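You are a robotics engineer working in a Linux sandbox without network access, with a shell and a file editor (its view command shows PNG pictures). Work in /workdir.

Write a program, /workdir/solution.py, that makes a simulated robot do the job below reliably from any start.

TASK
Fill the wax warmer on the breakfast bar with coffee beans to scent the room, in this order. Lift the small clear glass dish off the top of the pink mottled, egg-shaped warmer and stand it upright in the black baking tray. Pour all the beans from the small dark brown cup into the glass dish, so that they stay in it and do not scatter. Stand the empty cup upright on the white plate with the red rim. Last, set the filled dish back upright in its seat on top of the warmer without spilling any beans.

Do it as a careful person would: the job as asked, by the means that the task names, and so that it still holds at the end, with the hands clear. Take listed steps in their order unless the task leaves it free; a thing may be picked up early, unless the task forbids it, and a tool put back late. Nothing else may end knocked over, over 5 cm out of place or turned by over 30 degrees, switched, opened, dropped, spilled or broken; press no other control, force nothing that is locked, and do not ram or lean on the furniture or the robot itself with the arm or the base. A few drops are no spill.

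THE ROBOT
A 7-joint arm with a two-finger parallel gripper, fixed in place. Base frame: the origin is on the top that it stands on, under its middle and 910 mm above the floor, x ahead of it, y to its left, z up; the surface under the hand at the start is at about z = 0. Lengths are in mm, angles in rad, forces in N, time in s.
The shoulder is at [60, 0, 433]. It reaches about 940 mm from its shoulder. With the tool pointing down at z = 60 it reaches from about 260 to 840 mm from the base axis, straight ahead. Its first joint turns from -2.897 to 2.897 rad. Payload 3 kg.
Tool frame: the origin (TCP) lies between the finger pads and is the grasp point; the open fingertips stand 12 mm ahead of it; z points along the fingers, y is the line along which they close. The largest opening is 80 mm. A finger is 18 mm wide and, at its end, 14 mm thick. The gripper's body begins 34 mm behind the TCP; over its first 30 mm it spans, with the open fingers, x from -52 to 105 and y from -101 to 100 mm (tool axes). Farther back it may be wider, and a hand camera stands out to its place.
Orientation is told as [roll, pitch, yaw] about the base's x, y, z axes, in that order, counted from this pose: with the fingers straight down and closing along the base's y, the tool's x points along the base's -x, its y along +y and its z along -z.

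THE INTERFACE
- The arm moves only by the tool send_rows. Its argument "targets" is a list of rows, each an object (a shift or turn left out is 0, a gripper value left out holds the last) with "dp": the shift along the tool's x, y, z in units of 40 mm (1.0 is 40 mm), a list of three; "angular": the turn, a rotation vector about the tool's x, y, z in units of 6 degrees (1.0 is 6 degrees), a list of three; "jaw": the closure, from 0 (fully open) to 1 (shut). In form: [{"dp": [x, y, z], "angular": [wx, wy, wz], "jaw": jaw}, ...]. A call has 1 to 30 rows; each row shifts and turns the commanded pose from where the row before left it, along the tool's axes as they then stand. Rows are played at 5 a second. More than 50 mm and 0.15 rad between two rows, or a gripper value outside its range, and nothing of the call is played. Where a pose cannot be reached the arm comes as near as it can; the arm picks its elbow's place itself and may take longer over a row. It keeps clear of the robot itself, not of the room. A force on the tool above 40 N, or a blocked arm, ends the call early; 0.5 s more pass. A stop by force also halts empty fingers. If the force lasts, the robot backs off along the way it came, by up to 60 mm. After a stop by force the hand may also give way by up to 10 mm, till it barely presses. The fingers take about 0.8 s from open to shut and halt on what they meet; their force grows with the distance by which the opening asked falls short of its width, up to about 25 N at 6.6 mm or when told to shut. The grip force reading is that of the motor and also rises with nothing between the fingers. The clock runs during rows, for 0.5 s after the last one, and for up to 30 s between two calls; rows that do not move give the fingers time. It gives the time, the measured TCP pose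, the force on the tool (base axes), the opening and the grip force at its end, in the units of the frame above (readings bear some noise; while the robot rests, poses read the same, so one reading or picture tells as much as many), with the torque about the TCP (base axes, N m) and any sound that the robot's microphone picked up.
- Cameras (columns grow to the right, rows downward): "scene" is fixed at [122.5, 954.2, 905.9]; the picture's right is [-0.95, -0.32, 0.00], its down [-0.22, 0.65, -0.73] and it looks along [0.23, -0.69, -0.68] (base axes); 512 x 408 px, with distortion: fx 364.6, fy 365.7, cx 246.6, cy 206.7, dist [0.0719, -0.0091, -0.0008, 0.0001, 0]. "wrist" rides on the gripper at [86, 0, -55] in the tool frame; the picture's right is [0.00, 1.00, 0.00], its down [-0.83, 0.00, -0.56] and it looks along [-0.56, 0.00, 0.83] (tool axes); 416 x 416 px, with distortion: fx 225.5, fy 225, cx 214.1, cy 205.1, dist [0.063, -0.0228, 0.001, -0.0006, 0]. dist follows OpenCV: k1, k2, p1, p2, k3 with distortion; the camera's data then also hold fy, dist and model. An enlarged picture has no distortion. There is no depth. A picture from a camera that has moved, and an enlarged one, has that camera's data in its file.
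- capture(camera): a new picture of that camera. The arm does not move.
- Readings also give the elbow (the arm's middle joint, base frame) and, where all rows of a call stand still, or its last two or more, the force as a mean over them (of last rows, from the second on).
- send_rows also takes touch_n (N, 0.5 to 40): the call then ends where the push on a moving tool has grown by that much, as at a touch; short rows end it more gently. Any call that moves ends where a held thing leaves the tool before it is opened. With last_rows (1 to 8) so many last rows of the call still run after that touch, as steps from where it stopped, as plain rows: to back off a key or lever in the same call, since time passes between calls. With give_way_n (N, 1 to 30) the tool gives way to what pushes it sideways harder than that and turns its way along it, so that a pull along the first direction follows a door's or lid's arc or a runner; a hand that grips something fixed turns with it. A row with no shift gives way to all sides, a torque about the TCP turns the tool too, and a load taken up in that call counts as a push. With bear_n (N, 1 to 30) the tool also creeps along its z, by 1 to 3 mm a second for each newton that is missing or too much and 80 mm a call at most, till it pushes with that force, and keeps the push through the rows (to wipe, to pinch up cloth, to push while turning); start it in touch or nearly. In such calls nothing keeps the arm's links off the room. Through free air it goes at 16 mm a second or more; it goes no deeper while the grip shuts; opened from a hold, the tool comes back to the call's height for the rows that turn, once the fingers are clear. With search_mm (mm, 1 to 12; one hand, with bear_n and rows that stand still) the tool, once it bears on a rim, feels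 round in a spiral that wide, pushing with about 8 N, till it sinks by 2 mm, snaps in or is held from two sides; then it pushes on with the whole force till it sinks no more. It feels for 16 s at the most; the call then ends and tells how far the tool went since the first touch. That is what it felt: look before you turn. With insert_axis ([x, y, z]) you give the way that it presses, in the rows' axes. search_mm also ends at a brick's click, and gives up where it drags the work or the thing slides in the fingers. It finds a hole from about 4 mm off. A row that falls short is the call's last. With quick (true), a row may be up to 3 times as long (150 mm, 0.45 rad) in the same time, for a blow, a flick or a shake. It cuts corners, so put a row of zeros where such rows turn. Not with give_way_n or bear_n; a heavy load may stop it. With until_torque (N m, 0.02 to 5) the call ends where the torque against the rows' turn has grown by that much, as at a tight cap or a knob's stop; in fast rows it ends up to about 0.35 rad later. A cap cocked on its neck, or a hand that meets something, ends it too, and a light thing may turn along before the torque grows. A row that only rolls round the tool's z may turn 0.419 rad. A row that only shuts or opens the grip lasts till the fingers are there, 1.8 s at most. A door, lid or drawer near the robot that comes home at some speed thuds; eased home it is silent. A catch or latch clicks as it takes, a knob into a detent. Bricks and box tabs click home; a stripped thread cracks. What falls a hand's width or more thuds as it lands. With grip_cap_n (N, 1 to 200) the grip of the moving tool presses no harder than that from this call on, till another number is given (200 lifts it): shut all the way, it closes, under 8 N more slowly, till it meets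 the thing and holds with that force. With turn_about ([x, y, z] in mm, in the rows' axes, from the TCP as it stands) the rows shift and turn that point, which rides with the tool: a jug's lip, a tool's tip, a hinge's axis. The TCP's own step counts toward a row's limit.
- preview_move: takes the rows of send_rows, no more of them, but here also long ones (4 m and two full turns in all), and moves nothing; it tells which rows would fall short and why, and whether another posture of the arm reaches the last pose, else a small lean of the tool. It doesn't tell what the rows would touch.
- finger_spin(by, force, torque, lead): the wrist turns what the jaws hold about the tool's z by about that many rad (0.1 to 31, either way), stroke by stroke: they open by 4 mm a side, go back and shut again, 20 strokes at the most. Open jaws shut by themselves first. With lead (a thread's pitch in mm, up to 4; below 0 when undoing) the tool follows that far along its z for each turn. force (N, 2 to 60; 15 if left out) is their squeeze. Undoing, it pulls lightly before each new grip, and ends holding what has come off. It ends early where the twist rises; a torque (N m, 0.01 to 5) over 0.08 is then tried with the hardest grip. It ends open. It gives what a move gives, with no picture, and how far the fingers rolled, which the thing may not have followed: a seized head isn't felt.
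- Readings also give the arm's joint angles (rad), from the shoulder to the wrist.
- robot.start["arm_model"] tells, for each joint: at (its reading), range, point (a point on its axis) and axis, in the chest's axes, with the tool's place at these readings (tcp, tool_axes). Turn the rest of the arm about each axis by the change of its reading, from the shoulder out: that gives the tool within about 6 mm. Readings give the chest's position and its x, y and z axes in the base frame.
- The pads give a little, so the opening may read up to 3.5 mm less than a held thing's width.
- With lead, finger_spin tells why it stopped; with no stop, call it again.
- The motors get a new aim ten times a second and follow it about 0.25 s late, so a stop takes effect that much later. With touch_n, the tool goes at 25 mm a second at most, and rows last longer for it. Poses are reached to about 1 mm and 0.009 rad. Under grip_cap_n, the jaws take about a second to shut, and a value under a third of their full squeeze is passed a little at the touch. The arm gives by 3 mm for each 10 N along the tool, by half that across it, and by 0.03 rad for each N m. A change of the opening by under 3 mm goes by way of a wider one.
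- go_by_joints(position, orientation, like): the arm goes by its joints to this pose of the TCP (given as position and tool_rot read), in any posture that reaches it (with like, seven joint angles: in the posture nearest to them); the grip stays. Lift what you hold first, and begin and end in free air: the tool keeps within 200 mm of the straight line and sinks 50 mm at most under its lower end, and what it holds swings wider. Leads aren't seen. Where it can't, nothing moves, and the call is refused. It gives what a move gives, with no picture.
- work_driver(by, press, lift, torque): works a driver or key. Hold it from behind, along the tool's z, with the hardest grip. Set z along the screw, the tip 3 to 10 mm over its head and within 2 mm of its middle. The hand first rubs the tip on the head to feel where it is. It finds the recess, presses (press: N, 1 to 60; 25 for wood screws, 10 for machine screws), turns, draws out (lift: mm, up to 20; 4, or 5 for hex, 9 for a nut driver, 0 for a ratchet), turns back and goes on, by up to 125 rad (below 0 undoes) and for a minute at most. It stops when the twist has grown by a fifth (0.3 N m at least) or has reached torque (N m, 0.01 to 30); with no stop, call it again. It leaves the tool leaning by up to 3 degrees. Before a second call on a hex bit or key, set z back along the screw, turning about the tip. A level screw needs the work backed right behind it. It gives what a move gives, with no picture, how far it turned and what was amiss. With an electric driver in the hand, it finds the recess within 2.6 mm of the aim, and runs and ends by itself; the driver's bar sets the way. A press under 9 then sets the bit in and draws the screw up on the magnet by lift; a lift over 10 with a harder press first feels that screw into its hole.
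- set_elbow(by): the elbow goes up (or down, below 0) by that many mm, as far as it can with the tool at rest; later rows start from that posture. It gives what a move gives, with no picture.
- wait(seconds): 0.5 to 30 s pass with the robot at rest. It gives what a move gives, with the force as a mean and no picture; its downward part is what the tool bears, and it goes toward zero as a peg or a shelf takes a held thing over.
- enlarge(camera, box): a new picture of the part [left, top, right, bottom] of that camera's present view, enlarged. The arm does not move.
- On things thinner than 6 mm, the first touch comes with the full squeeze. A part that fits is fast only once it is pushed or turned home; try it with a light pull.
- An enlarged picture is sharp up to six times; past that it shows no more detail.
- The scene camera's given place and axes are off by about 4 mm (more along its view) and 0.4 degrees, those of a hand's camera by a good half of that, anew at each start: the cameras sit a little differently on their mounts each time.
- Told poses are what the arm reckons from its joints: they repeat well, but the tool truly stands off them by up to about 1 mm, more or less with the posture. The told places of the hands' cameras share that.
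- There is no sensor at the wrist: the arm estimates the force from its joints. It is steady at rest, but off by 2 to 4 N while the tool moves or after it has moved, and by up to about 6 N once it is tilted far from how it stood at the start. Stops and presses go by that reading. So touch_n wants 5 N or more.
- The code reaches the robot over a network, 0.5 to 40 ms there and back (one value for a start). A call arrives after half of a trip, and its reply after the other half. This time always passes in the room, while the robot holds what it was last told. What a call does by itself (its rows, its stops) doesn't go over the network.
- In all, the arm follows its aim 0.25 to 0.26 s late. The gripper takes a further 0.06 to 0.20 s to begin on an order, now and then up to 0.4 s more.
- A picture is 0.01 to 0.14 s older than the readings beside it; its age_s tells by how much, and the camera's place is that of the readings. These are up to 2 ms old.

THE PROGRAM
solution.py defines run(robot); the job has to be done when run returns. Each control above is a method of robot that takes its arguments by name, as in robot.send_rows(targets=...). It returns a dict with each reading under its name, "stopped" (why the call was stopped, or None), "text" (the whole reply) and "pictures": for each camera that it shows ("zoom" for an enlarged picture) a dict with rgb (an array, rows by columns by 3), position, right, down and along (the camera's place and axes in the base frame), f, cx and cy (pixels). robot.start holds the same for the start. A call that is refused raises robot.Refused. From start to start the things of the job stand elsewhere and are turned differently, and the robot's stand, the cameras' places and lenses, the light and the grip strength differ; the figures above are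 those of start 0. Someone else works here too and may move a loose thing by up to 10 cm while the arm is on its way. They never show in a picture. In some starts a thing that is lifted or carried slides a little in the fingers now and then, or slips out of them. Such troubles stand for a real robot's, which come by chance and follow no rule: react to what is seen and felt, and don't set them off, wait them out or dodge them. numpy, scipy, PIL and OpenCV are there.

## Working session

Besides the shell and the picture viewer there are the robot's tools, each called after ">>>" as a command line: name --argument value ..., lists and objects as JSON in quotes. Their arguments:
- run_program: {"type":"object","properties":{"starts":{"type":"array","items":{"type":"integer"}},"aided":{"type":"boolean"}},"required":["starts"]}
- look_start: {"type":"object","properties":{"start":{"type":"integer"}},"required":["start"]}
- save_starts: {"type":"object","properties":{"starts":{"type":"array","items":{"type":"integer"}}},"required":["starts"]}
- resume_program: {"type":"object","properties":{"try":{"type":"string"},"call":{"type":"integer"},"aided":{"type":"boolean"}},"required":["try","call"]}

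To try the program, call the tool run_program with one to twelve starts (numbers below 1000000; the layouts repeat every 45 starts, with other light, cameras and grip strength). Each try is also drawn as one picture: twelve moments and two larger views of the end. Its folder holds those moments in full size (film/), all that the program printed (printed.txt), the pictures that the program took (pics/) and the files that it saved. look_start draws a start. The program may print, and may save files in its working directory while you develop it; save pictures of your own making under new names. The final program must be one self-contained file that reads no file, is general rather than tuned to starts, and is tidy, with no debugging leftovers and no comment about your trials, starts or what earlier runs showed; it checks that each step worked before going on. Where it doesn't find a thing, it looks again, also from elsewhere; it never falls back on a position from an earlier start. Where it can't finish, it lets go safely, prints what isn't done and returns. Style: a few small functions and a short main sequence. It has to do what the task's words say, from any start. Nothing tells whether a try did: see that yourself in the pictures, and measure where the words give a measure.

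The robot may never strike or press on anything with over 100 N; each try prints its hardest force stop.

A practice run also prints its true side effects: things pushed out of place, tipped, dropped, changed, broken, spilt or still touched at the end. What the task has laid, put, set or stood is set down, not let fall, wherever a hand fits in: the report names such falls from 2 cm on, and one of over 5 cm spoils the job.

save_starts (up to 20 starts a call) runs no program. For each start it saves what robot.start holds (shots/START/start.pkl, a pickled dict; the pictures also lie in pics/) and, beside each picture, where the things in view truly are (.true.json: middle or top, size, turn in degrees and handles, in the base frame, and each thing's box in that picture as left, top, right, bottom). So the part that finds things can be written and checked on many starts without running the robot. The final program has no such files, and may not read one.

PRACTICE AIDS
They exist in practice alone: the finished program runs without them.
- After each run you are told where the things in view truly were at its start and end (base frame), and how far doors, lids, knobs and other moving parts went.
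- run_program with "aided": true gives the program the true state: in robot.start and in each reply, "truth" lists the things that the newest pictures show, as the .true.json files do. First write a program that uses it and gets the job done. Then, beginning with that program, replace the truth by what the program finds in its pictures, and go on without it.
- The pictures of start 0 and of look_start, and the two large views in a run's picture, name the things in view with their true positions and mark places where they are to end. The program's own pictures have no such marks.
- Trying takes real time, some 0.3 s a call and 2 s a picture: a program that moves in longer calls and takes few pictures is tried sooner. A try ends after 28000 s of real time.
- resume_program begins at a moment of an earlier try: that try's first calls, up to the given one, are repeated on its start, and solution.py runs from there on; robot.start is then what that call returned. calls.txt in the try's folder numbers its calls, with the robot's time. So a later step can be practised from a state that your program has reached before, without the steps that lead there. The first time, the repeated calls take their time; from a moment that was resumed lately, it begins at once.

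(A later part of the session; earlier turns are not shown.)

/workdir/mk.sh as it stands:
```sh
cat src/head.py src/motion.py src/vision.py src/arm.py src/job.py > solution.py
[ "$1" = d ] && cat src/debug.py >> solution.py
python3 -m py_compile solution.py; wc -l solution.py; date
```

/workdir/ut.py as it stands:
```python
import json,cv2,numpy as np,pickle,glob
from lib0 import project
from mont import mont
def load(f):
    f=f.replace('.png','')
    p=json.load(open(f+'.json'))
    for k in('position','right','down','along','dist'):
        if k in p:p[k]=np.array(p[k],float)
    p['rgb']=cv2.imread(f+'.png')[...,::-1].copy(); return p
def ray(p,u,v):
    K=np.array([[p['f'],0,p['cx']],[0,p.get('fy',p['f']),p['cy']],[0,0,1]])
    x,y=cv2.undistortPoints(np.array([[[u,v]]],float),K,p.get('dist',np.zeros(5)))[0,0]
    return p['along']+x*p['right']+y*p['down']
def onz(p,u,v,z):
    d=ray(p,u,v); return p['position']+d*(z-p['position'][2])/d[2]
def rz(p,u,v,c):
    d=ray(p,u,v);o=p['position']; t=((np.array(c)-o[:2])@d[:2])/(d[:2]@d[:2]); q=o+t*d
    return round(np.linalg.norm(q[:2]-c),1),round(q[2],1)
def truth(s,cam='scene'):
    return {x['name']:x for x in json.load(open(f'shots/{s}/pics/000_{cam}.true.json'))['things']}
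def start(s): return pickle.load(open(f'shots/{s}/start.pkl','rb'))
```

```bash
cd /workdir && cat solution.py | sed -n 430,860p
```

```text
    def check_grip(self):
        """Measures how the held thing now sits in the fingers; only the cup's lean can be told."""
        picture, frame = self.picture(), leaning(self.pose[3], self.grip[4] - self.pose[4])
        outline = silhouette(self.held, picture, self.pose[:3] - frame @ self.grip[:3], frame) - self.grip[:3]
        near, far = (fit_outline(picture, outline, self.pose[:3], spans, [1.5, 0.03], frame)
                     for spans in GRIP_PLAY[self.held])
        move, score = far if far[1] > near[1] + CLEARER else near
        if score > CLEARLY[self.held]:
            self.grip = shifted(self.grip, -leaning(0, -move[4]) @ move[:3]) + [0, 0, 0, 0, move[4], 0]

    def reaches(self, route):
        shares = np.linspace(0, 1, 30 // len(route) + 1)[1:]
        poses = np.concatenate([[self.pose]] + [between(a, b, shares) for a, b in zip([self.pose, *route], route)])
        return "would fall short" not in self.robot.preview_move(targets=rows_along(poses))["text"]

    def load(self):
        """Balls that cover the fingers and what they hold."""
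        if not self.held:
            return FINGERS
        centres = [20 * direction(a) + z * UP for a in np.arange(4) * np.pi / 2 for z in (20, self.grip[2] - 8)]
        return np.r_[FINGERS, [(*(centre - self.grip[:3]) @ axes(self.grip), 23) for centre in centres]]

    def elbow_swing(self):
        return abs(self.reading["joint angles"][2])

    def begin(self, routes, counter, close_to=None, dislikes=0):
        """Picks the safest of the routes, travels to its first pose and gives its index."""
        if 0.5 < self.elbow_swing() < TWISTED:
            with suppress(self.robot.Refused):
                self._note(self.robot.set_elbow(by=300), self.pose)
        detours = [(0,), (150,), (270,), (380,), (300, 0.4)]
        whole = np.array([[self.pose, raised_to(self.pose, *detour), raised_to(route[0], *detour), *route]
                          for detour in detours for route in routes])
        on_the_way = [(np.r_[HAND, self.load()], counter.blocks(self.held))]
        at_work = [(HAND, counter.blocks(self.held, close_to)),
                   (self.load(), counter.blocks(self.held, close_to, "counter", "tray", "plate"))]
        watches = [on_the_way] * 3 + [at_work] * (len(routes[0]) - 1)
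        costs = route_costs(self.robot.start["arm_model"], self.reading["joint angles"], whole, watches)
        if self.held:  # things are rather carried low
            dislikes = dislikes + np.array([[detour[0] / 1000] for detour in detours])
        for index in np.argsort((costs.reshape(len(detours), -1) + dislikes).ravel())[:40]:
            if costs[index] < TOUCHING and self.reaches(whole[index, 1:]):
                self.go(*whole[index, 1:4], step=25 if self.held else 45)
                return index % len(routes)
        raise Failed("the arm has no clear way")

    def withdraw(self, counter):
        """Draws the hand up and in, which also untwists the arm."""
        angles = bearing(self.pose) + np.array([0, 0.5, -0.5])
        self.begin([[high_pose(angle, out, 450)] for angle in angles for out in (340, 400)], counter)


class Counter:
    """Where the things were last seen."""

    def __init__(self):
        self.feet, self.yaws, self.dish_supports = {}, {}, cycle(["tray", "warmer"])
        self.fixtures = {"counter": block(STAND, 0, 5000, berth=15), "column": block(SHOULDER, 480, 85, berth=25),
                         "stand": block(STAND, STAND_H, half=STAND_HALF, berth=20)}

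    def place_on(self, support):
        """The middle of a support, or a little off it where the robot's stand is in the way."""
        middle, (wanted, most) = self.feet[support][:2], CLEAR_OF_STAND[support]
        away = middle - np.clip(middle, STAND - STAND_HALF, STAND + STAND_HALF)
        gap = max(np.linalg.norm(away), 1)
        return at_height(middle + away / gap * np.clip(wanted - gap, 0, most), FLOORS[support])

    def landing(self, point):
        """Where a thing above the point comes to stand."""
        offset = {name: (point - self.feet[name]) @ leaning(self.yaws[name], 0)[:, :2] for name in FLOORS}
        over = {"tray": (np.abs(offset["tray"]) < TRAY_HALF).all(), "plate": np.hypot(*offset["plate"]) < PLATE_R,
                "warmer": np.hypot(*offset["warmer"]) < SEAT_R}
        return at_height(point, max(FLOORS[name] * over[name] for name in FLOORS))

    def occupied(self, name, foot):
        """Whether another round thing, whose rim could pass for this one's, stands at the foot."""
        others = self.feet.keys() - {name, "tray", "plate"}
        return name not in FLOORS and any(np.linalg.norm(self.feet[other] - foot) < 65 for other in others)

    def update(self, name, picture, slack=0):
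        """Looks for a thing's rim near its last place; tells how far it has moved, or None if it does not show."""
        last = self.feet[name]
        step = np.linalg.norm(picture["position"] - last - RIMS[name][0, 0, 2] * UP) / picture["f"] * 2.5
        near, far = (sighting(name, picture, last, span, step) for span in (12, 130))
        has_moved = far[0] > max(near[0] + CLEARER, 0.32) and not self.occupied(name, far[1])
        score, foot, yaw = far if has_moved else near
        if score < (CLEARLY_IN_TRAY if last[2] == TRAY_FLOOR else CLEARLY[name]):
            return None
        if np.linalg.norm(foot - last) >= slack:
            self.feet[name], self.yaws[name] = foot if name in FLOORS else self.landing(foot), yaw
        return np.linalg.norm(self.feet[name] - last)

    def blocks(self, *without):
        sizes = {"warmer": (WARMER_H - 10, WARMER_R, 20), "dish": (DISH_H, DISH_R, 15), "cup": (CUP_H, CUP_R, 30),
                 "plate": (PLATE_H, PLATE_R, 10), "mug": (MUG_H, 2 * MUG_R, 25), "tray": (TRAY_H, 0, 8)}
        blocks = dict(self.fixtures)
        for name, foot in self.feet.items():
            height, radius, berth = sizes[name]
            blocks[name] = block(foot, foot[2] + height, radius, TRAY_HALF * (name == "tray"), self.yaws[name], berth)
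        return [blocks[name] for name in blocks if name not in without]


# ---------------------------------------------------------------- looking

VIEW_DISTANCE = {"warmer": 175, "dish": 120, "cup": 170, "plate": 300, "tray": 330}


def survey(arm, counter, names=("warmer", "plate", "tray", "cup", "mug"), ruled_out=()):
    """Searches the whole counter for things, with the fixed camera and from high above."""
    pictures, missing = [], list(names)
    for bearings, height in (((-1.1, 0, 1.1), 500), ((1.7, 0.55, -0.55, -1.7), 420)):
        pictures.append(arm.picture("scene"))
        for angle in bearings:
            arm.begin([[high_pose(angle, out, height, -0.15)] for out in (350, 300)], counter)
            pictures.append(arm.picture())
        pictures.append(arm.picture("scene"))
        for name in list(missing):
            taken = [foot for other, foot in counter.feet.items() if other != name] if name == "mug" else ruled_out
            if found := search(name, pictures, taken):
                counter.feet[name], counter.yaws[name] = found
                missing.remove(name)
        if set(missing) <= {"mug"}:
            counter.fixtures["wall"] = wall_behind(counter.feet["warmer"], pictures)
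            return
    raise Failed(f"not found: {', '.join(missing)}")


def look_down_on(arm, counter, name, farther=1):
    """Brings the hand camera over a thing's last place and tells how far it has moved, or None."""
    if arm.elbow_swing() >= TWISTED:
        arm.withdraw(counter)
    rim = counter.feet[name] + RIMS[name][0, 0, 2] * UP
    angles = [(bearing(rim) + heading, tilt, 0) for heading in HEADINGS for tilt in (-0.75, -0.38, 0, 0.3)]
    arm.begin([[view_pose(rim, a, 0.38, farther * VIEW_DISTANCE[name])] for a in angles], counter,
              dislikes=[2 * abs(a[1] + 0.38) for a in angles])
    return counter.update(name, arm.picture())


def seen_from_above(arm, counter, name):
    """Whether a thing shows near its last place, from close by or higher up; a new place is looked at twice."""
    last = counter.feet[name]
    for farther in (1, 2):
        moved = look_down_on(arm, counter, name, farther)
        if moved is not None and moved >= 20:
            moved = look_down_on(arm, counter, name)
        if moved is None:
            counter.feet[name] = last
        elif moved < 20:
            return True
    return False


def look_elsewhere(arm, counter, name, ruled_out=()):
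    """Finds a rough place for a missing thing. Glass does not show from afar, so the dish's supports are tried."""
    if name == "dish":
        support = next(counter.dish_supports)
        locate(arm, counter, support)
        counter.feet["dish"] = counter.place_on(support)
    else:
        survey(arm, counter, [name], ruled_out)


def locate(arm, counter, name):
    """Finds a thing exactly. A place that a search gave in vain is left out of the next search."""
    in_vain = []
    for _ in range(4):
        if seen_from_above(arm, counter, name):
            return
        in_vain.append(counter.feet[name])
        look_elsewhere(arm, counter, name, in_vain[1:])
    raise Failed(f"the {name} is not to be seen standing upright")


def seen_on(arm, counter, name, support):
    """Whether the thing is seen to stand in the middle of the support."""
    locate(arm, counter, name)
    return np.linalg.norm(counter.feet[name] - counter.place_on(support)) <= LEEWAY[support]


def find_things(arm, counter):
    survey(arm, counter)
    counter.feet["dish"], counter.yaws["dish"] = counter.place_on("warmer"), 0.0
    locate(arm, counter, "warmer")
    counter.feet["dish"] = counter.place_on("warmer")


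def seen_ahead(arm, counter, name):
    """Whether the thing stands just ahead of the open fingers; its place is then refined."""
    picture, foot, frame = arm.picture(), counter.feet[name], leaning(arm.pose[3], 0)
    outline = silhouette(name, picture, foot, frame)
    (move, score), (_, rival) = (fit_outline(picture, outline, foot, [span, span, 1, 0, 0, 0], [1, 1], frame)
                                 for span in (3, 16))
    if score < max(CLEARLY[name], rival - CLEARER):
        return False
    counter.feet[name] = foot + frame @ at_height(move, 0) / 2
    return True


# ---------------------------------------------------------------- handling

def backed_off(name, pose):
    """The pose from which the fingers close in on a thing, and to which they leave it."""
    return shifted(pose, 55 * UP - 55 * direction(pose[3]) * (name == "cup"))


def landing_route(name, end):
    """The hand comes down to the pose in which the held thing stands, and leaves it."""
    return [shifted(end, 45 * UP), end, backed_off(name, end)]


def let_go(arm, name):
    arm.held = None
    arm.jaws(OPENING[name])
    arm.go(backed_off(name, arm.pose), step=15)


def reach_for(arm, counter, name, support):
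    """Brings the open fingers near a thing, for a grip that also suits the support, and gives that grip."""
    grips = DISH_GRIPS if name == "dish" else [CUP_GRIP]
    choices = [(grip, heading) for grip in grips for heading in HEADINGS]
    dislikes = np.array([abs(grip[4]) for grip, _ in choices])
    for _ in range(4):
        locate(arm, counter, name)
        foot, goal, routes = counter.feet[name], counter.place_on(support), []
        for grip, heading in choices:
            pose = grip_pose(grip, foot, bearing(foot) + heading)
            end = grip_pose(grip, goal, bearing(goal) + heading)
            onward = [raised_to(pose, 240), raised_to(end, 240), end] if name == "dish" else []
            routes.append([backed_off(name, pose), pose, *onward])
        arm.jaws(OPENING[name])
        grip, tried = choices[arm.begin(routes, counter, name, dislikes)]
        if seen_ahead(arm, counter, name):
            return grip
        dislikes += [2 * (abs(heading - tried) < 0.3) for _, heading in choices]
    look_elsewhere(arm, counter, name)
    raise Failed(f"the {name} is not where it was seen")


def pick_up(arm, counter, name, support):
    grip = reach_for(arm, counter, name, support)
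    arm.go(grip_pose(grip, counter.feet[name], arm.pose[3]), step=8, touch_n=9)
    arm.jaws(0)
    if not arm.grips(name):
        let_go(arm, name)
        raise Failed(f"the fingers missed the {name}")
    arm.held, arm.grip = name, grip
    if counter.feet[name][2] == TRAY_FLOOR:  # the tray's edge may lie under the robot's stand
        counter.feet[name] = (counter.feet[name] + 2 * counter.place_on("tray")) / 3
    arm.go(grip_pose(grip, counter.feet[name] + 38 * UP, arm.pose[3]), step=10)
    arm.check_grip()
    if arm.grip[2] > grip[2] + 10:
        raise Failed(f"the {name} slid to the fingertips")


def set_down(arm, counter, place):
    """Lowers the held thing onto a place below it till it is felt to stand, and lets go."""
    name, heading, on_seat = arm.held, arm.pose[3], place[2] == WARMER_H
    arm.go(grip_pose(arm.grip, place + 35 * UP, heading), step=30)
    if not on_seat:  # seen through the glass, the seat's edges pass for the dish's
        arm.check_grip()
    goal = grip_pose(arm.grip, place, heading)
    arm.go(shifted(goal, 24 * UP), step=10)
    for _ in range(3):
        height = arm.pose[2]
        touched = arm.play(eased(arm.pose, shifted(goal, -12 * UP), 3, 0.1), touch_n=5.5)
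        if not goal[2] + 4 < arm.pose[2] < height - 2:
            break
    if not touched or (arm.pose[2] > goal[2] + 10 and not on_seat):
        raise Failed(f"the {name} finds no level footing")
    counter.feet[name] = place
    let_go(arm, name)


def carry_over(arm, counter, support):
    """Brings the held thing above a support, with the support in the hand camera's view."""
    ahead = {"dish": 0.24, "cup": 0.05}[arm.held]
    for farther in (1, 1, 1.4, 1):
        place = counter.place_on(support)
        ends = [grip_pose(arm.grip, place, bearing(place) + heading) for heading in HEADINGS]
        arm.begin([[view_pose(place, end[3:], ahead, farther * VIEW_DISTANCE[support]), *landing_route(arm.held, end)]
                   for end in ends], counter, support)
        moved = counter.update(support, arm.picture(), slack=7)  # this slanting view is the less exact
        if moved is None:
            counter.update(support, arm.picture("scene"))
        elif moved < 20:
            return
    raise Failed(f"the {support} is not where it was seen")


def stand_on(arm, counter, name, support):
    """Stands the dish or the cup in the middle of a support and sees that it stands there."""
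    if not arm.held:
        locate(arm, counter, support)
        pick_up(arm, counter, name, support)
    carry_over(arm, counter, support)
    set_down(arm, counter, counter.place_on(support))
    if support != "warmer":  # the seat is hidden now
        locate(arm, counter, support)
    if not seen_on(arm, counter, name, support):
        raise Failed(f"the {name} does not stand in the middle of the {support}")


# ---------------------------------------------------------------- pouring

def pouring_pose(grip, dish, heading, degrees):
    """The pose that tips the cup by so many degrees with its lip low over the near half of the dish."""
    gap = np.interp(degrees, [65, 90, 114, 126], [24, 10, 8, 16])
    lip = dish + (DISH_H + gap) * UP - 18 * direction(heading)
    return grip_pose(grip, lip, heading, np.radians(degrees), (CUP_R, 0, CUP_H))


def pouring_route(grip, dish, heading, side, carried):
    """The cup arrives on one side of the dish, tipped by carried degrees, tips short of pouring, and pours."""
    poses = [pouring_pose(grip, dish, heading, degrees) for degrees in (65, 95, 126)]
    beside = shifted(poses[0], leaning(heading, 0) @ (55, 102 * side, 25))
    return [beside + [0, 0, 0, 0, np.radians(65 - carried), 0], beside, *poses]


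def line_up(arm, counter):
    """Carries the cup beside the dish, as upright as the arm allows, and sees the dish from there."""
    blind_side = 0
    for _ in range(3):
        dish = counter.feet["dish"]
        choices = list(product(bearing(dish) + HEADINGS, {1, -1} - {blind_side}, (0, 30, 65)))
        routes = [pouring_route(arm.grip, dish, *choice) for choice in choices]
        index = arm.begin(routes, counter, "dish", [carried / 100 for _, _, carried in choices])
        arm.go(routes[index][1])
        arm.check_grip()
        moved = counter.update("dish", arm.picture())
        if moved is not None and moved < 8:
            return
        blind_side = choices[index][1] if moved is None else 0
    raise Failed("the dish is not where it was seen")


def holds_beans(picture, dish):
    """Whether most of the dish's floor is darker than its wall."""
    grey, floor = picture["rgb"].mean(2), np.stack(np.mgrid[-20:21, -20:21, 8:9], -1)[:, :, 0]
    wall = np.median(sample(picture, grey, dish + ring(DISH_R - 4, DISH_H - 6)))
    return (sample(picture, grey, dish + floor) < 0.6 * wall).mean() > 0.5


def pour(arm, counter):
    """Empties the cup into the dish and sees that the dish's floor is then dark with beans."""
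    if arm.held != "cup":
        if arm.held or not seen_on(arm, counter, "dish", "tray"):
            stand_on(arm, counter, "dish", "tray")
        pick_up(arm, counter, "cup", "plate")
    line_up(arm, counter)
    dish, beside = counter.feet["dish"], arm.pose

    def tip(degrees):
        if stopped := arm.play([pouring_pose(arm.grip, dish, beside[3], d) for d in degrees]):
            arm.go(shifted(pouring_pose(arm.grip, dish, beside[3], 65), 20 * UP))
            raise Failed(f"the cup could not be tipped ({stopped})")

    arm.go(pouring_pose(arm.grip, dish, beside[3], 65), step=25)
    tip(np.arange(65, 93, 3))
    arm.check_grip()
    tip(np.r_[92:100:2, 100:120, 120:127:2, [126] * 6])
    tip(np.arange(125, 64, -4))
    arm.go(beside, step=25)
    if not holds_beans(arm.picture(), dish):
        raise Failed("no beans show in the dish")


# ---------------------------------------------------------------- the job

def put_back(arm, counter):
    """Frees the hand: what it holds is stood back where it was taken from, and what it lost is noted."""
    if arm.held and not arm.grips(arm.held):
        counter.feet[arm.held] = counter.landing(arm.pose[:3] - leaning(arm.pose[3], 0) @ arm.grip[:3])
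        let_go(arm, arm.held)
    arm.go(shifted(arm.pose, 30 * UP), step=15)
    if arm.held:
        foot = counter.feet[arm.held]
        ends = [grip_pose(arm.grip, foot, bearing(foot) + heading) for heading in HEADINGS]
        arm.begin([landing_route(arm.held, end) for end in ends], counter, "warmer" if foot[2] == WARMER_H else None)
        set_down(arm, counter, foot)


def attempt(arm, counter, step, *arguments):
    """Tries a step a few times and tells whether it worked."""
    for _ in range(5):
        try:
            step(arm, counter, *arguments)
            return True
        except (Failed, arm.robot.Refused) as trouble:
            print(f"Trouble: {trouble}.")
        try:
            put_back(arm, counter)
        except (Failed, arm.robot.Refused) as trouble:
            print(f"Trouble in freeing the hand: {trouble}.")
    return False


def give_up(arm, counter):
    """Lowers whatever is still held till it touches, lets go and draws the hand clear."""
    with suppress(Failed, arm.robot.Refused):
        if arm.held:
            arm.go(np.r_[arm.pose[:4], arm.grip[4:]])
            arm.play(eased(arm.pose, shifted(arm.pose, -arm.pose[2] * UP), 5, 0.1), touch_n=5.5)
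            let_go(arm, arm.held)
        arm.withdraw(counter)


STEPS = [("find the things", find_things),
         ("stand the dish in the tray", stand_on, "dish", "tray"),
         ("pour the beans into the dish", pour),
         ("stand the cup on the plate", stand_on, "cup", "plate"),
         ("set the dish back on the warmer", stand_on, "dish", "warmer"),
         ("draw the hand clear", Arm.withdraw)]


def run(robot):
    arm, counter = Arm(robot), Counter()
    for number, (_, *step) in enumerate(STEPS):
        if not attempt(arm, counter, *step):
            give_up(arm, counter)
            print("Not done: " + "; ".join(left[0] for left in STEPS[number:]) + ".")
            return
    print("Done: the filled dish sits on the warmer and the empty cup stands on the plate.")
```

```bash
cd /workdir && sed -i '1i\\' src/vision.py && sh mk.sh && grep -n -B3 '^# -----' solution.py | head -50 && cp solution.py final_candidate_1.py && awk 'length>120' solution.py | wc -l
```

```text
852 solution.py
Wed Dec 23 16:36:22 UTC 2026
55-    """A step of the job did not work."""
56-
57-
58:# ---------------------------------------------------------------- poses and routes
--
129-    return [{"dp": (s / 40).tolist(), "angular": (t / 6).tolist()} for s, t in zip(shifts, turns)]
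130-
131-
132:# ---------------------------------------------------------------- the arm's model
--
205-    return worst + travel
206-
207-
208:# ---------------------------------------------------------------- outlines in pictures
--
277-    return -move[:3]
278-
279-
280:# ---------------------------------------------------------------- finding the things
--
382-    return block(warmer + (gap - handles + depth) * direction(facing), 2000, half=(depth, 300), yaw=facing)
383-
384-
385:# ---------------------------------------------------------------- the robot and the counter
--
530-        return [blocks[name] for name in blocks if name not in without]
531-
532-
533:# ---------------------------------------------------------------- looking
--
626-    return True
627-
628-
629:# ---------------------------------------------------------------- handling
--
730-        raise Failed(f"the {name} does not stand in the middle of the {support}")
731-
732-
733:# ---------------------------------------------------------------- pouring
--
794-        raise Failed("no beans show in the dish")
795-
796-
797:# ---------------------------------------------------------------- the job
0
```

>>> run_program --starts '[540,541,542,543,544,545,546,547,548,549,550,551]'

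```text
start 540: the program ran to its end; ended at 225 s after 133 calls; force stops 0; side effects: none; picture: runs/026_start540/film.png
truly, at the start (base frame, mm): wax dish middle [820.0, 260.0, 185.0], turned -90.0 degrees; baking tray middle [493.0, 311.0, 13.0], turned 34.0 degrees; coffee bean cup middle [488.0, -69.0, 38.0], turned 88.0 degrees; side plate middle [135.0, 401.0, 12.0], turned 77.0 degrees
truly, at the end (base frame, mm): wax dish middle [821.0, 259.0, 185.0], turned -40.0 degrees; baking tray middle [493.0, 311.0, 13.0], turned 34.0 degrees; coffee bean cup middle [138.0, 399.0, 47.0], turned -168.0 degrees; side plate middle [135.0, 401.0, 12.0], turned 77.0 degrees
truly, parts that move: wax warmer button slides from 0 (shut) to 3 (open) mm: -0 at the start, -0 to -0 on the way, -0 at the end; odds and ends drawer slides from 0 (shut) to 220 (open) mm: 0 at the start, 0 to 0 on the way, 0 at the end
Done: the filled dish sits on the warmer and the empty cup stands on the plate.

start 541: the program ran to its end; ended at 233 s after 134 calls; force stops 0; side effects: none; picture: runs/026_start541/film.png
truly, at the start (base frame, mm): wax dish middle [764.0, -396.0, 185.0], turned -135.0 degrees; baking tray middle [589.0, -111.0, 13.0], turned -119.0 degrees; coffee bean cup middle [486.0, -391.0, 38.0], turned -16.0 degrees; side plate middle [187.0, 190.0, 12.0], turned 113.0 degrees
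truly, at the end (base frame, mm): wax dish middle [766.0, -395.0, 185.0], turned -115.0 degrees; baking tray middle [589.0, -111.0, 13.0], turned -119.0 degrees; coffee bean cup middle [207.0, 191.0, 47.0], turned 160.0 degrees; side plate middle [187.0, 190.0, 12.0], turned 113.0 degrees
truly, parts that move: wax warmer button slides from 0 (shut) to 3 (open) mm: -0 at the start, -0 to -0 on the way, -0 at the end; odds and ends drawer slides from 0 (shut) to 220 (open) mm: 0 at the start, 0 to 0 on the way, 0 at the end
Done: the filled dish sits on the warmer and the empty cup stands on the plate.

start 542: the program ran to its end; ended at 250 s after 144 calls; force stops 0; side effects: none; picture: runs/026_start542/film.png
truly, at the start (base frame, mm): wax dish middle [190.0, 370.0, 185.0], turned 0.0 degrees; baking tray middle [307.0, -20.0, 13.0], turned 173.0 degrees; coffee bean cup middle [537.0, 124.0, 38.0], turned -162.0 degrees; side plate middle [197.0, -329.0, 12.0], turned -71.0 degrees
truly, at the end (base frame, mm): wax dish middle [190.0, 369.0, 185.0], turned 81.0 degrees; baking tray middle [307.0, -20.0, 13.0], turned 173.0 degrees; coffee bean cup middle [201.0, -326.0, 47.0], turned 145.0 degrees; side plate middle [197.0, -329.0, 12.0], turned -71.0 degrees; wax warmer middle [190.0, 370.0, 83.0], turned 0.0 degrees
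truly, parts that move: glazed cupboard door turns from 0 (shut) to 100 (open) degrees: 0 at the start, 0 to 0 on the way, 0 at the end; wax warmer button slides from 0 (shut) to 3 (open) mm: -0 at the start, -0 to -0 on the way, -0 at the end; odds and ends drawer slides from 0 (shut) to 220 (open) mm: 0 at the start, 0 to 0 on the way, 0 at the end
Done: the filled dish sits on the warmer and the empty cup stands on the plate.

start 543: the program ran to its end; ended at 243 s after 136 calls; force stops 0; side effects: none; picture: runs/026_start543/film.png
truly, at the start (base frame, mm): wax dish middle [820.0, 260.0, 185.0], turned -90.0 degrees; baking tray middle [375.0, 221.0, 13.0], turned -93.0 degrees; coffee bean cup middle [518.0, -56.0, 38.0], turned -20.0 degrees; side plate middle [7.0, 357.0, 12.0], turned -169.0 degrees
truly, at the end (base frame, mm): wax dish middle [819.0, 261.0, 185.0], turned 96.0 degrees; baking tray middle [375.0, 221.0, 13.0], turned -93.0 degrees; coffee bean cup middle [7.0, 358.0, 47.0], turned 99.0 degrees; side plate middle [7.0, 357.0, 12.0], turned -169.0 degrees
truly, parts that move: wax warmer button slides from 0 (shut) to 3 (open) mm: -0 at the start, -0 to -0 on the way, -0 at the end; odds and ends drawer slides from 0 (shut) to 220 (open) mm: 0 at the start, 0 to 0 on the way, 0 at the end
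Done: the filled dish sits on the warmer and the empty cup stands on the plate.

start 544: the program ran to its end; ended at 315 s after 173 calls; force stops 0; side effects: none; picture: runs/026_start544/film.png
truly, at the start (base frame, mm): wax dish middle [679.0, 410.0, 185.0], turned -45.0 degrees; baking tray middle [414.0, 55.0, 13.0], turned -155.0 degrees; coffee bean cup middle [655.0, -102.0, 38.0], turned -108.0 degrees; side plate middle [191.0, -208.0, 12.0], turned -88.0 degrees
truly, at the end (base frame, mm): wax dish middle [679.0, 411.0, 185.0], turned -79.0 degrees; baking tray middle [414.0, 55.0, 13.0], turned -155.0 degrees; coffee bean cup middle [190.0, -207.0, 47.0], turned 117.0 degrees; side plate middle [191.0, -208.0, 12.0], turned -88.0 degrees
truly, parts that move: wax warmer button slides from 0 (shut) to 3 (open) mm: -0 at the start, -0 to -0 on the way, -0 at the end; odds and ends drawer slides from 0 (shut) to 220 (open) mm: 0 at the start, 0 to 0 on the way, 0 at the end
Trouble: the dish does not stand in the middle of the tray.
Done: the filled dish sits on the warmer and the empty cup stands on the plate.

start 545: the program ran to its end; ended at 230 s after 139 calls; force stops 0; side effects: none; picture: runs/026_start545/film.png
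truly, at the start (base frame, mm): wax dish middle [820.0, 260.0, 185.0], turned -90.0 degrees; baking tray middle [561.0, 423.0, 13.0], turned -172.0 degrees; coffee bean cup middle [646.0, 87.0, 38.0], turned 126.0 degrees; side plate middle [224.0, 394.0, 12.0], turned 52.0 degrees
truly, at the end (base frame, mm): wax dish middle [819.0, 262.0, 185.0], turned -34.0 degrees; baking tray middle [561.0, 423.0, 13.0], turned -172.0 degrees; coffee bean cup middle [223.0, 394.0, 47.0], turned -129.0 degrees; side plate middle [224.0, 394.0, 12.0], turned 52.0 degrees
truly, parts that move: wax warmer button slides from 0 (shut) to 3 (open) mm: -0 at the start, -0 to -0 on the way, -0 at the end; odds and ends drawer slides from 0 (shut) to 220 (open) mm: 0 at the start, 0 to 0 on the way, 0 at the end
Done: the filled dish sits on the warmer and the empty cup stands on the plate.

start 546: the program ran to its end; ended at 240 s after 131 calls; force stops 0; side effects: none; picture: runs/026_start546/film.png
truly, at the start (base frame, mm): wax dish middle [920.0, 160.0, 185.0], turned -90.0 degrees; baking tray middle [575.0, 324.0, 13.0], turned 145.0 degrees; coffee bean cup middle [675.0, 56.0, 38.0], turned 145.0 degrees; side plate middle [209.0, 317.0, 12.0], turned 30.0 degrees
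truly, at the end (base frame, mm): wax dish middle [919.0, 160.0, 185.0], turned -152.0 degrees; baking tray middle [575.0, 324.0, 13.0], turned 145.0 degrees; coffee bean cup middle [210.0, 319.0, 47.0], turned -112.0 degrees; side plate middle [209.0, 317.0, 12.0], turned 30.0 degrees
truly, parts that move: odds and ends drawer slides from 0 (shut) to 220 (open) mm: 0 at the start, 0 to 0 on the way, 0 at the end; wax warmer button slides from 0 (shut) to 3 (open) mm: -0 at the start, -0 to -0 on the way, -0 at the end
Done: the filled dish sits on the warmer and the empty cup stands on the plate.

start 547: the program ran to its end; ended at 263 s after 147 calls; force stops 0; side effects: none; picture: runs/026_start547/film.png
truly, at the start (base frame, mm): wax dish middle [190.0, 770.0, 185.0], turned 0.0 degrees; baking tray middle [25.0, 313.0, 13.0], turned -85.0 degrees; coffee bean cup middle [434.0, 463.0, 38.0], turned -168.0 degrees; side plate middle [286.0, 41.0, 12.0], turned -67.0 degrees
truly, at the end (base frame, mm): wax dish middle [188.0, 769.0, 185.0], turned 161.0 degrees; baking tray middle [25.0, 313.0, 13.0], turned -85.0 degrees; coffee bean cup middle [288.0, 39.0, 47.0], turned -118.0 degrees; side plate middle [286.0, 41.0, 12.0], turned -67.0 degrees
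truly, parts that move: odds and ends drawer slides from 0 (shut) to 220 (open) mm: 0 at the start, 0 to 0 on the way, 0 at the end; wax warmer button slides from 0 (shut) to 3 (open) mm: -0 at the start, -0 to -0 on the way, -0 at the end
Done: the filled dish sits on the warmer and the empty cup stands on the plate.

start 548: the program ran to its end; ended at 285 s after 170 calls; force stops 0; side effects: none; picture: runs/026_start548/film.png
truly, at the start (base frame, mm): wax dish middle [820.0, 260.0, 185.0], turned -90.0 degrees; baking tray middle [490.0, 369.0, 13.0], turned -79.0 degrees; coffee bean cup middle [493.0, -20.0, 38.0], turned 154.0 degrees; side plate middle [86.0, 315.0, 12.0], turned 104.0 degrees
truly, at the end (base frame, mm): wax dish middle [821.0, 258.0, 185.0], turned -31.0 degrees; baking tray middle [490.0, 369.0, 13.0], turned -79.0 degrees; coffee bean cup middle [86.0, 317.0, 47.0], turned -88.0 degrees; side plate middle [86.0, 315.0, 12.0], turned 104.0 degrees
truly, parts that move: wax warmer button slides from 0 (shut) to 3 (open) mm: -0 at the start, -0 to -0 on the way, -0 at the end; odds and ends drawer slides from 0 (shut) to 220 (open) mm: 0 at the start, 0 to 0 on the way, 0 at the end
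Trouble: the dish does not stand in the middle of the tray.
Done: the filled dish sits on the warmer and the empty cup stands on the plate.

start 549: the program ran to its end; ended at 246 s after 132 calls; force stops 0; side effects: none; picture: runs/026_start549/film.png
truly, at the start (base frame, mm): wax dish middle [260.0, -820.0, 185.0], turned 180.0 degrees; baking tray middle [352.0, -406.0, 13.0], turned 140.0 degrees; coffee bean cup middle [-4.0, -510.0, 38.0], turned 172.0 degrees; side plate middle [273.0, -2.0, 12.0], turned 113.0 degrees
truly, at the end (base frame, mm): wax dish middle [260.0, -821.0, 185.0], turned 127.0 degrees; baking tray middle [352.0, -406.0, 13.0], turned 140.0 degrees; coffee bean cup middle [274.0, -3.0, 47.0], turned -2.0 degrees; side plate middle [273.0, -2.0, 12.0], turned 113.0 degrees
truly, parts that move: wax warmer button slides from 0 (shut) to 3 (open) mm: -0 at the start, -0 to -0 on the way, -0 at the end; odds and ends drawer slides from 0 (shut) to 220 (open) mm: 0 at the start, 0 to 0 on the way, 0 at the end
Done: the filled dish sits on the warmer and the empty cup stands on the plate.

start 550: the program ran to its end; ended at 286 s after 170 calls; force stops 0; side effects: none; picture: runs/026_start550/film.png
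truly, at the start (base frame, mm): wax dish middle [764.0, -396.0, 185.0], turned -135.0 degrees; baking tray middle [634.0, -97.0, 13.0], turned 106.0 degrees; coffee bean cup middle [310.0, -408.0, 38.0], turned -114.0 degrees; side plate middle [194.0, 185.0, 12.0], turned 28.0 degrees
truly, at the end (base frame, mm): wax dish middle [765.0, -398.0, 185.0], turned -60.0 degrees; baking tray middle [634.0, -97.0, 13.0], turned 106.0 degrees; coffee bean cup middle [218.0, 185.0, 47.0], turned 59.0 degrees; side plate middle [194.0, 185.0, 12.0], turned 28.0 degrees
truly, parts that move: odds and ends drawer slides from 0 (shut) to 220 (open) mm: 0 at the start, 0 to 0 on the way, 0 at the end; wax warmer button slides from 0 (shut) to 3 (open) mm: -0 at the start, -0 to -0 on the way, -0 at the end
Trouble: the dish does not stand in the middle of the tray.
Done: the filled dish sits on the warmer and the empty cup stands on the plate.

start 551: the program ran to its end; ended at 206 s after 123 calls; force stops 0; side effects: none; picture: runs/026_start551/film.png
truly, at the start (base frame, mm): wax dish middle [820.0, 260.0, 185.0], turned -90.0 degrees; baking tray middle [511.0, 375.0, 13.0], turned 113.0 degrees; coffee bean cup middle [506.0, 7.0, 38.0], turned 128.0 degrees; side plate middle [188.0, 462.0, 12.0], turned 46.0 degrees
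truly, at the end (base frame, mm): wax dish middle [819.0, 261.0, 185.0], turned -22.0 degrees; baking tray middle [511.0, 375.0, 13.0], turned 113.0 degrees; coffee bean cup middle [188.0, 463.0, 47.0], turned 171.0 degrees; side plate middle [188.0, 462.0, 12.0], turned 46.0 degrees
truly, parts that move: wax warmer button slides from 0 (shut) to 3 (open) mm: -0 at the start, -0 to -0 on the way, -0 at the end; odds and ends drawer slides from 0 (shut) to 220 (open) mm: 0 at the start, 0 to 0 on the way, 0 at the end
Done: the filled dish sits on the warmer and the empty cup stands on the plate.
```

View /workdir/runs/026_start544/film.png

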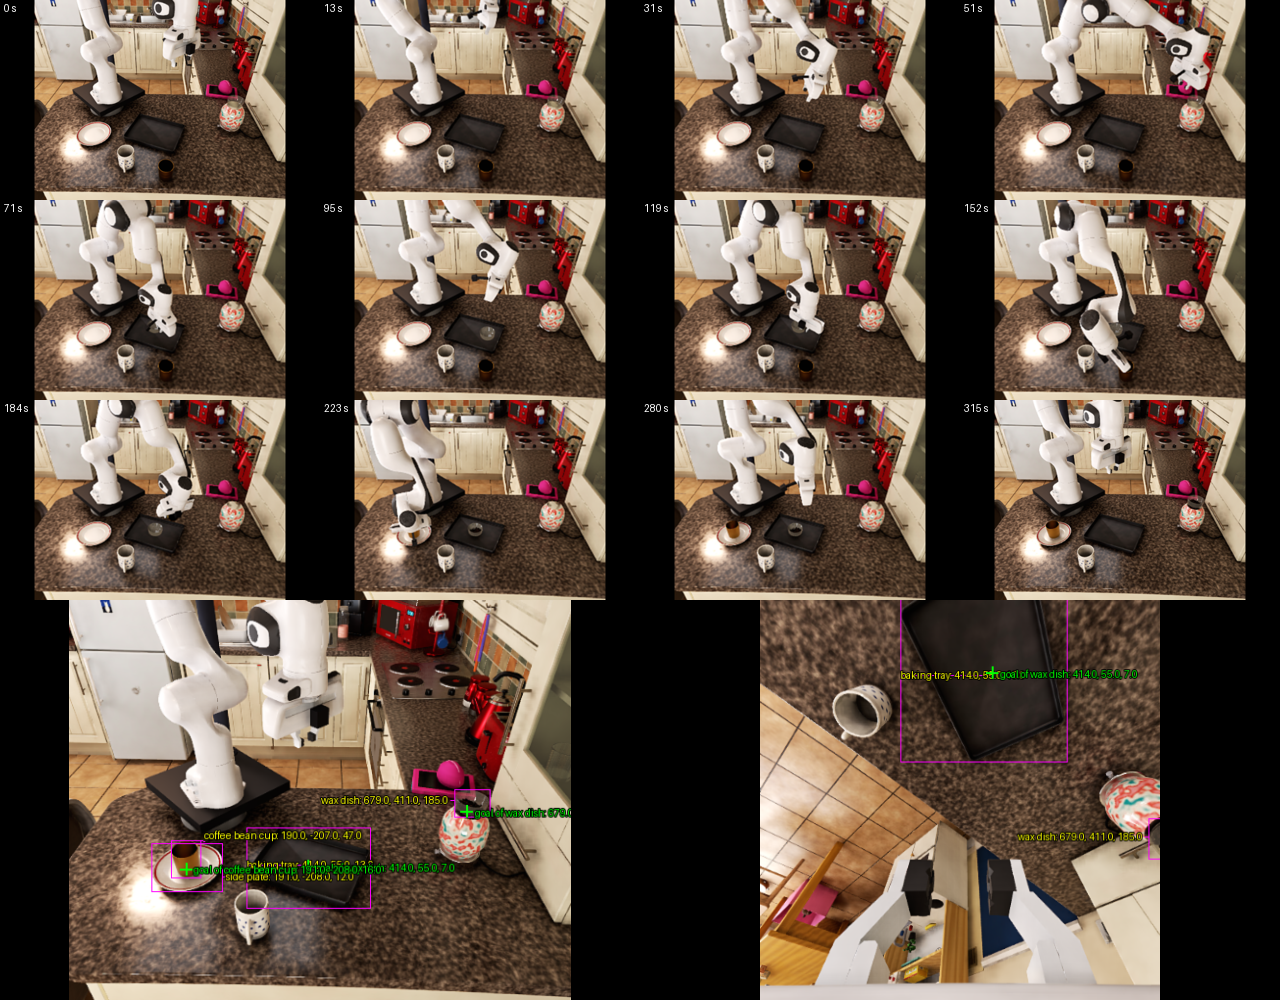

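```bash
cd /workdir && ls runs/026_start544 runs/026_start544/film && ls runs/026_start544/pics | grep png | tr '\n' ' ' && cat dv.py && cat runs/026_start544/calls.txt | cut -c1-160 | sed -n 1,90p
```

```text
runs/026_start544:
calls.txt
film
film.png
pics
printed.txt
solution.py

runs/026_start544/film:
00_0s.png
01_13s.png
02_31s.png
03_51s.png
04_71s.png
05_95s.png
06_119s.png
07_152s.png
08_184s.png
09_223s.png
10_280s.png
11_315s.png
000_scene.png 000_wrist.png 001_scene.png 005_wrist.png 009_wrist.png 013_wrist.png 014_scene.png 019_wrist.png 023_wrist.png 028_wrist.png 036_wrist.png 041_wrist.png 046_wrist.png 048_wrist.png 060_wrist.png 063_wrist.png 067_wrist.png 072_wrist.png 075_wrist.png 082_wrist.png 087_wrist.png 091_wrist.png 094_wrist.png 104_wrist.png 108_wrist.png 110_wrist.png 114_wrist.png 119_wrist.png 124_wrist.png 133_wrist.png 134_wrist.png 137_wrist.png 143_wrist.png 149_wrist.png 151_wrist.png 163_wrist.png 167_wrist.png 175_wrist.png 180_wrist.png 187_wrist.png 191_wrist.png 196_wrist.png 204_wrist.png exec(''.join(open(f'src/{n}.py').read() for n in('head','motion','vision','arm','job')))
from ut import load,mont,truth,start
import json,glob
def shot(run,n):
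    L={l['n']:l for l in json.load(open(f'runs/{run}/log.json'))};l=L[n]
    p=load(sorted(glob.glob(f'runs/{run}/pics/*.png'))[2:][list(L).index(n)]);l['pose']=np.array(l['pose'])
    if p['rgb'].shape[0]==416: p['position']=p['position']+axes(l['pose'])@l['err']
    return p,l
def shots(pat):
    for d in sorted(glob.glob(f'runs/{pat}')):
        F=sorted(glob.glob(d+'/pics/*.png'))[2:]
        for l,f in zip(json.load(open(d+'/log.json')),F):
            l['run']=d[5:];l['file']=f;l['pose']=np.array(l['pose']);yield l
def pic(l):
    p=load(l['file'])
    if p['rgb'].shape[0]==416: p['position']=p['position']+axes(l['pose'])@l['err']
    return p
def foot(l,n): return np.array(l['truth'][n]['centre'])-UP*{'dish':20,'cup':37.5,'warmer':83,'plate':12,'tray':13}[n]
def draw(p,outs,k=1.5):
    im=cv2.resize(p['rgb'][...,::-1],None,fx=k,fy=k,interpolation=cv2.INTER_CUBIC);im=(255*(im/255)**.7).astype(np.uint8)
    for o,col in outs:
        u,v=project(p,o[:,0])
        for a,b in zip(u,v): cv2.circle(im,(int((a+.5)*k),int((b+.5)*k)),1,col,-1)
    return im
1 0.3 s capture
2 0.4 s preview_move
3 5.5 s send_rows
4 5.5 s capture
5 5.6 s preview_move
6 8.9 s send_rows
7 9.6 s send_rows
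8 9.6 s capture
9 9.7 s preview_move
10 13.0 s send_rows
11 13.0 s capture
12 13.0 s capture
13 19.7 s preview_move
14 24.8 s send_rows
15 24.8 s capture
16 25.7 s preview_move
17 30.7 s send_rows
18 30.8 s capture
19 32.6 s preview_move
20 37.5 s send_rows
21 38.3 s send_rows
22 38.3 s capture
23 40.5 s send_rows
24 44.2 s preview_move
25 45.5 s send_rows
26 50.6 s send_rows
27 52.3 s send_rows
28 52.3 s capture
29 55.6 s send_rows
30 56.7 s send_rows
31 58.4 s send_rows
32 58.5 s capture
33 58.9 s preview_move
34 65.4 s send_rows
35 66.1 s send_rows
36 66.1 s capture
37 70.2 s send_rows
38 70.2 s capture
39 71.2 s send_rows
40 74.5 s send_rows
41 75.4 s send_rows
42 77.1 s send_rows
43 77.8 s preview_move
44 79.9 s send_rows
45 82.4 s send_rows
46 83.3 s send_rows
47 83.3 s capture
48 85.3 s preview_move
49 87.2 s send_rows
50 87.2 s capture
51 89.1 s preview_move
52 90.3 s send_rows
53 90.3 s capture
54 92.7 s send_rows
55 93.3 s preview_move
56 95.2 s send_rows
57 95.2 s capture
58 97.2 s preview_move
59 99.3 s send_rows
60 99.3 s capture
61 101.1 s send_rows
62 104.8 s preview_move
63 111.4 s send_rows
64 112.3 s send_rows
65 112.3 s capture
66 115.6 s send_rows
67 116.7 s send_rows
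68 119.4 s send_rows
69 119.4 s capture
70 119.9 s preview_move
71 123.0 s send_rows
72 123.8 s send_rows
73 123.8 s capture
74 127.8 s send_rows
75 127.8 s capture
76 128.8 s send_rows
77 132.2 s send_rows
78 133.2 s send_rows
79 134.9 s send_rows
80 135.6 s preview_move
81 137.7 s send_rows
82 140.2 s send_rows
83 141.1 s send_rows
84 141.1 s capture
85 143.2 s preview_move
86 145.1 s send_rows
87 145.2 s capture
88 147.1 s preview_move
89 147.1 s capture
90 148.9 s preview_move
```

```bash
cd /workdir && cat > endv.py <<'E'
import sys,glob,cv2,numpy as np
run=sys.argv[1]
ds=sorted(glob.glob(f'runs/{run}_start*'))
def tile(f,t,s=208):
    im=cv2.imread(f); im=(255*(im/255)**.7).astype(np.uint8); im=cv2.resize(im,(s,s),interpolation=cv2.INTER_AREA)
    cv2.putText(im,t,(3,14),0,.45,(0,255,255),1); return im
for k in range(0,len(ds),6):
    rows=[]
    for d in ds[k:k+6]:
        F=sorted(glob.glob(d+'/pics/*wrist.png'))
        rows.append(np.hstack([tile(f,d[-3:]+' '+f.split('/')[-1][:3]) for f in F[-8:]]))
    cv2.imwrite(f'v/end_{run}_{k//6}.png',np.vstack(rows))
E
python3 endv.py 026
python3 - <<'E'
import glob,cv2,numpy as np
rows=[]
for s in (544,548,550):
    F=sorted(glob.glob(f'/workdir/runs/026_start{s}/pics/*wrist.png'))
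    r=[]
    for f in F[9:14]:
        im=cv2.imread(f); im=(255*(im/255)**.7).astype(np.uint8); im=cv2.resize(im,(312,312),interpolation=cv2.INTER_AREA)
        cv2.putText(im,f'{s} '+f.split('/')[-1][:3],(3,14),0,.45,(0,255,255),1); r.append(im)
    rows.append(np.hstack(r))
cv2.imwrite('/workdir/v/off_026.png',np.vstack(rows))
E
```

```text
(no output)
```

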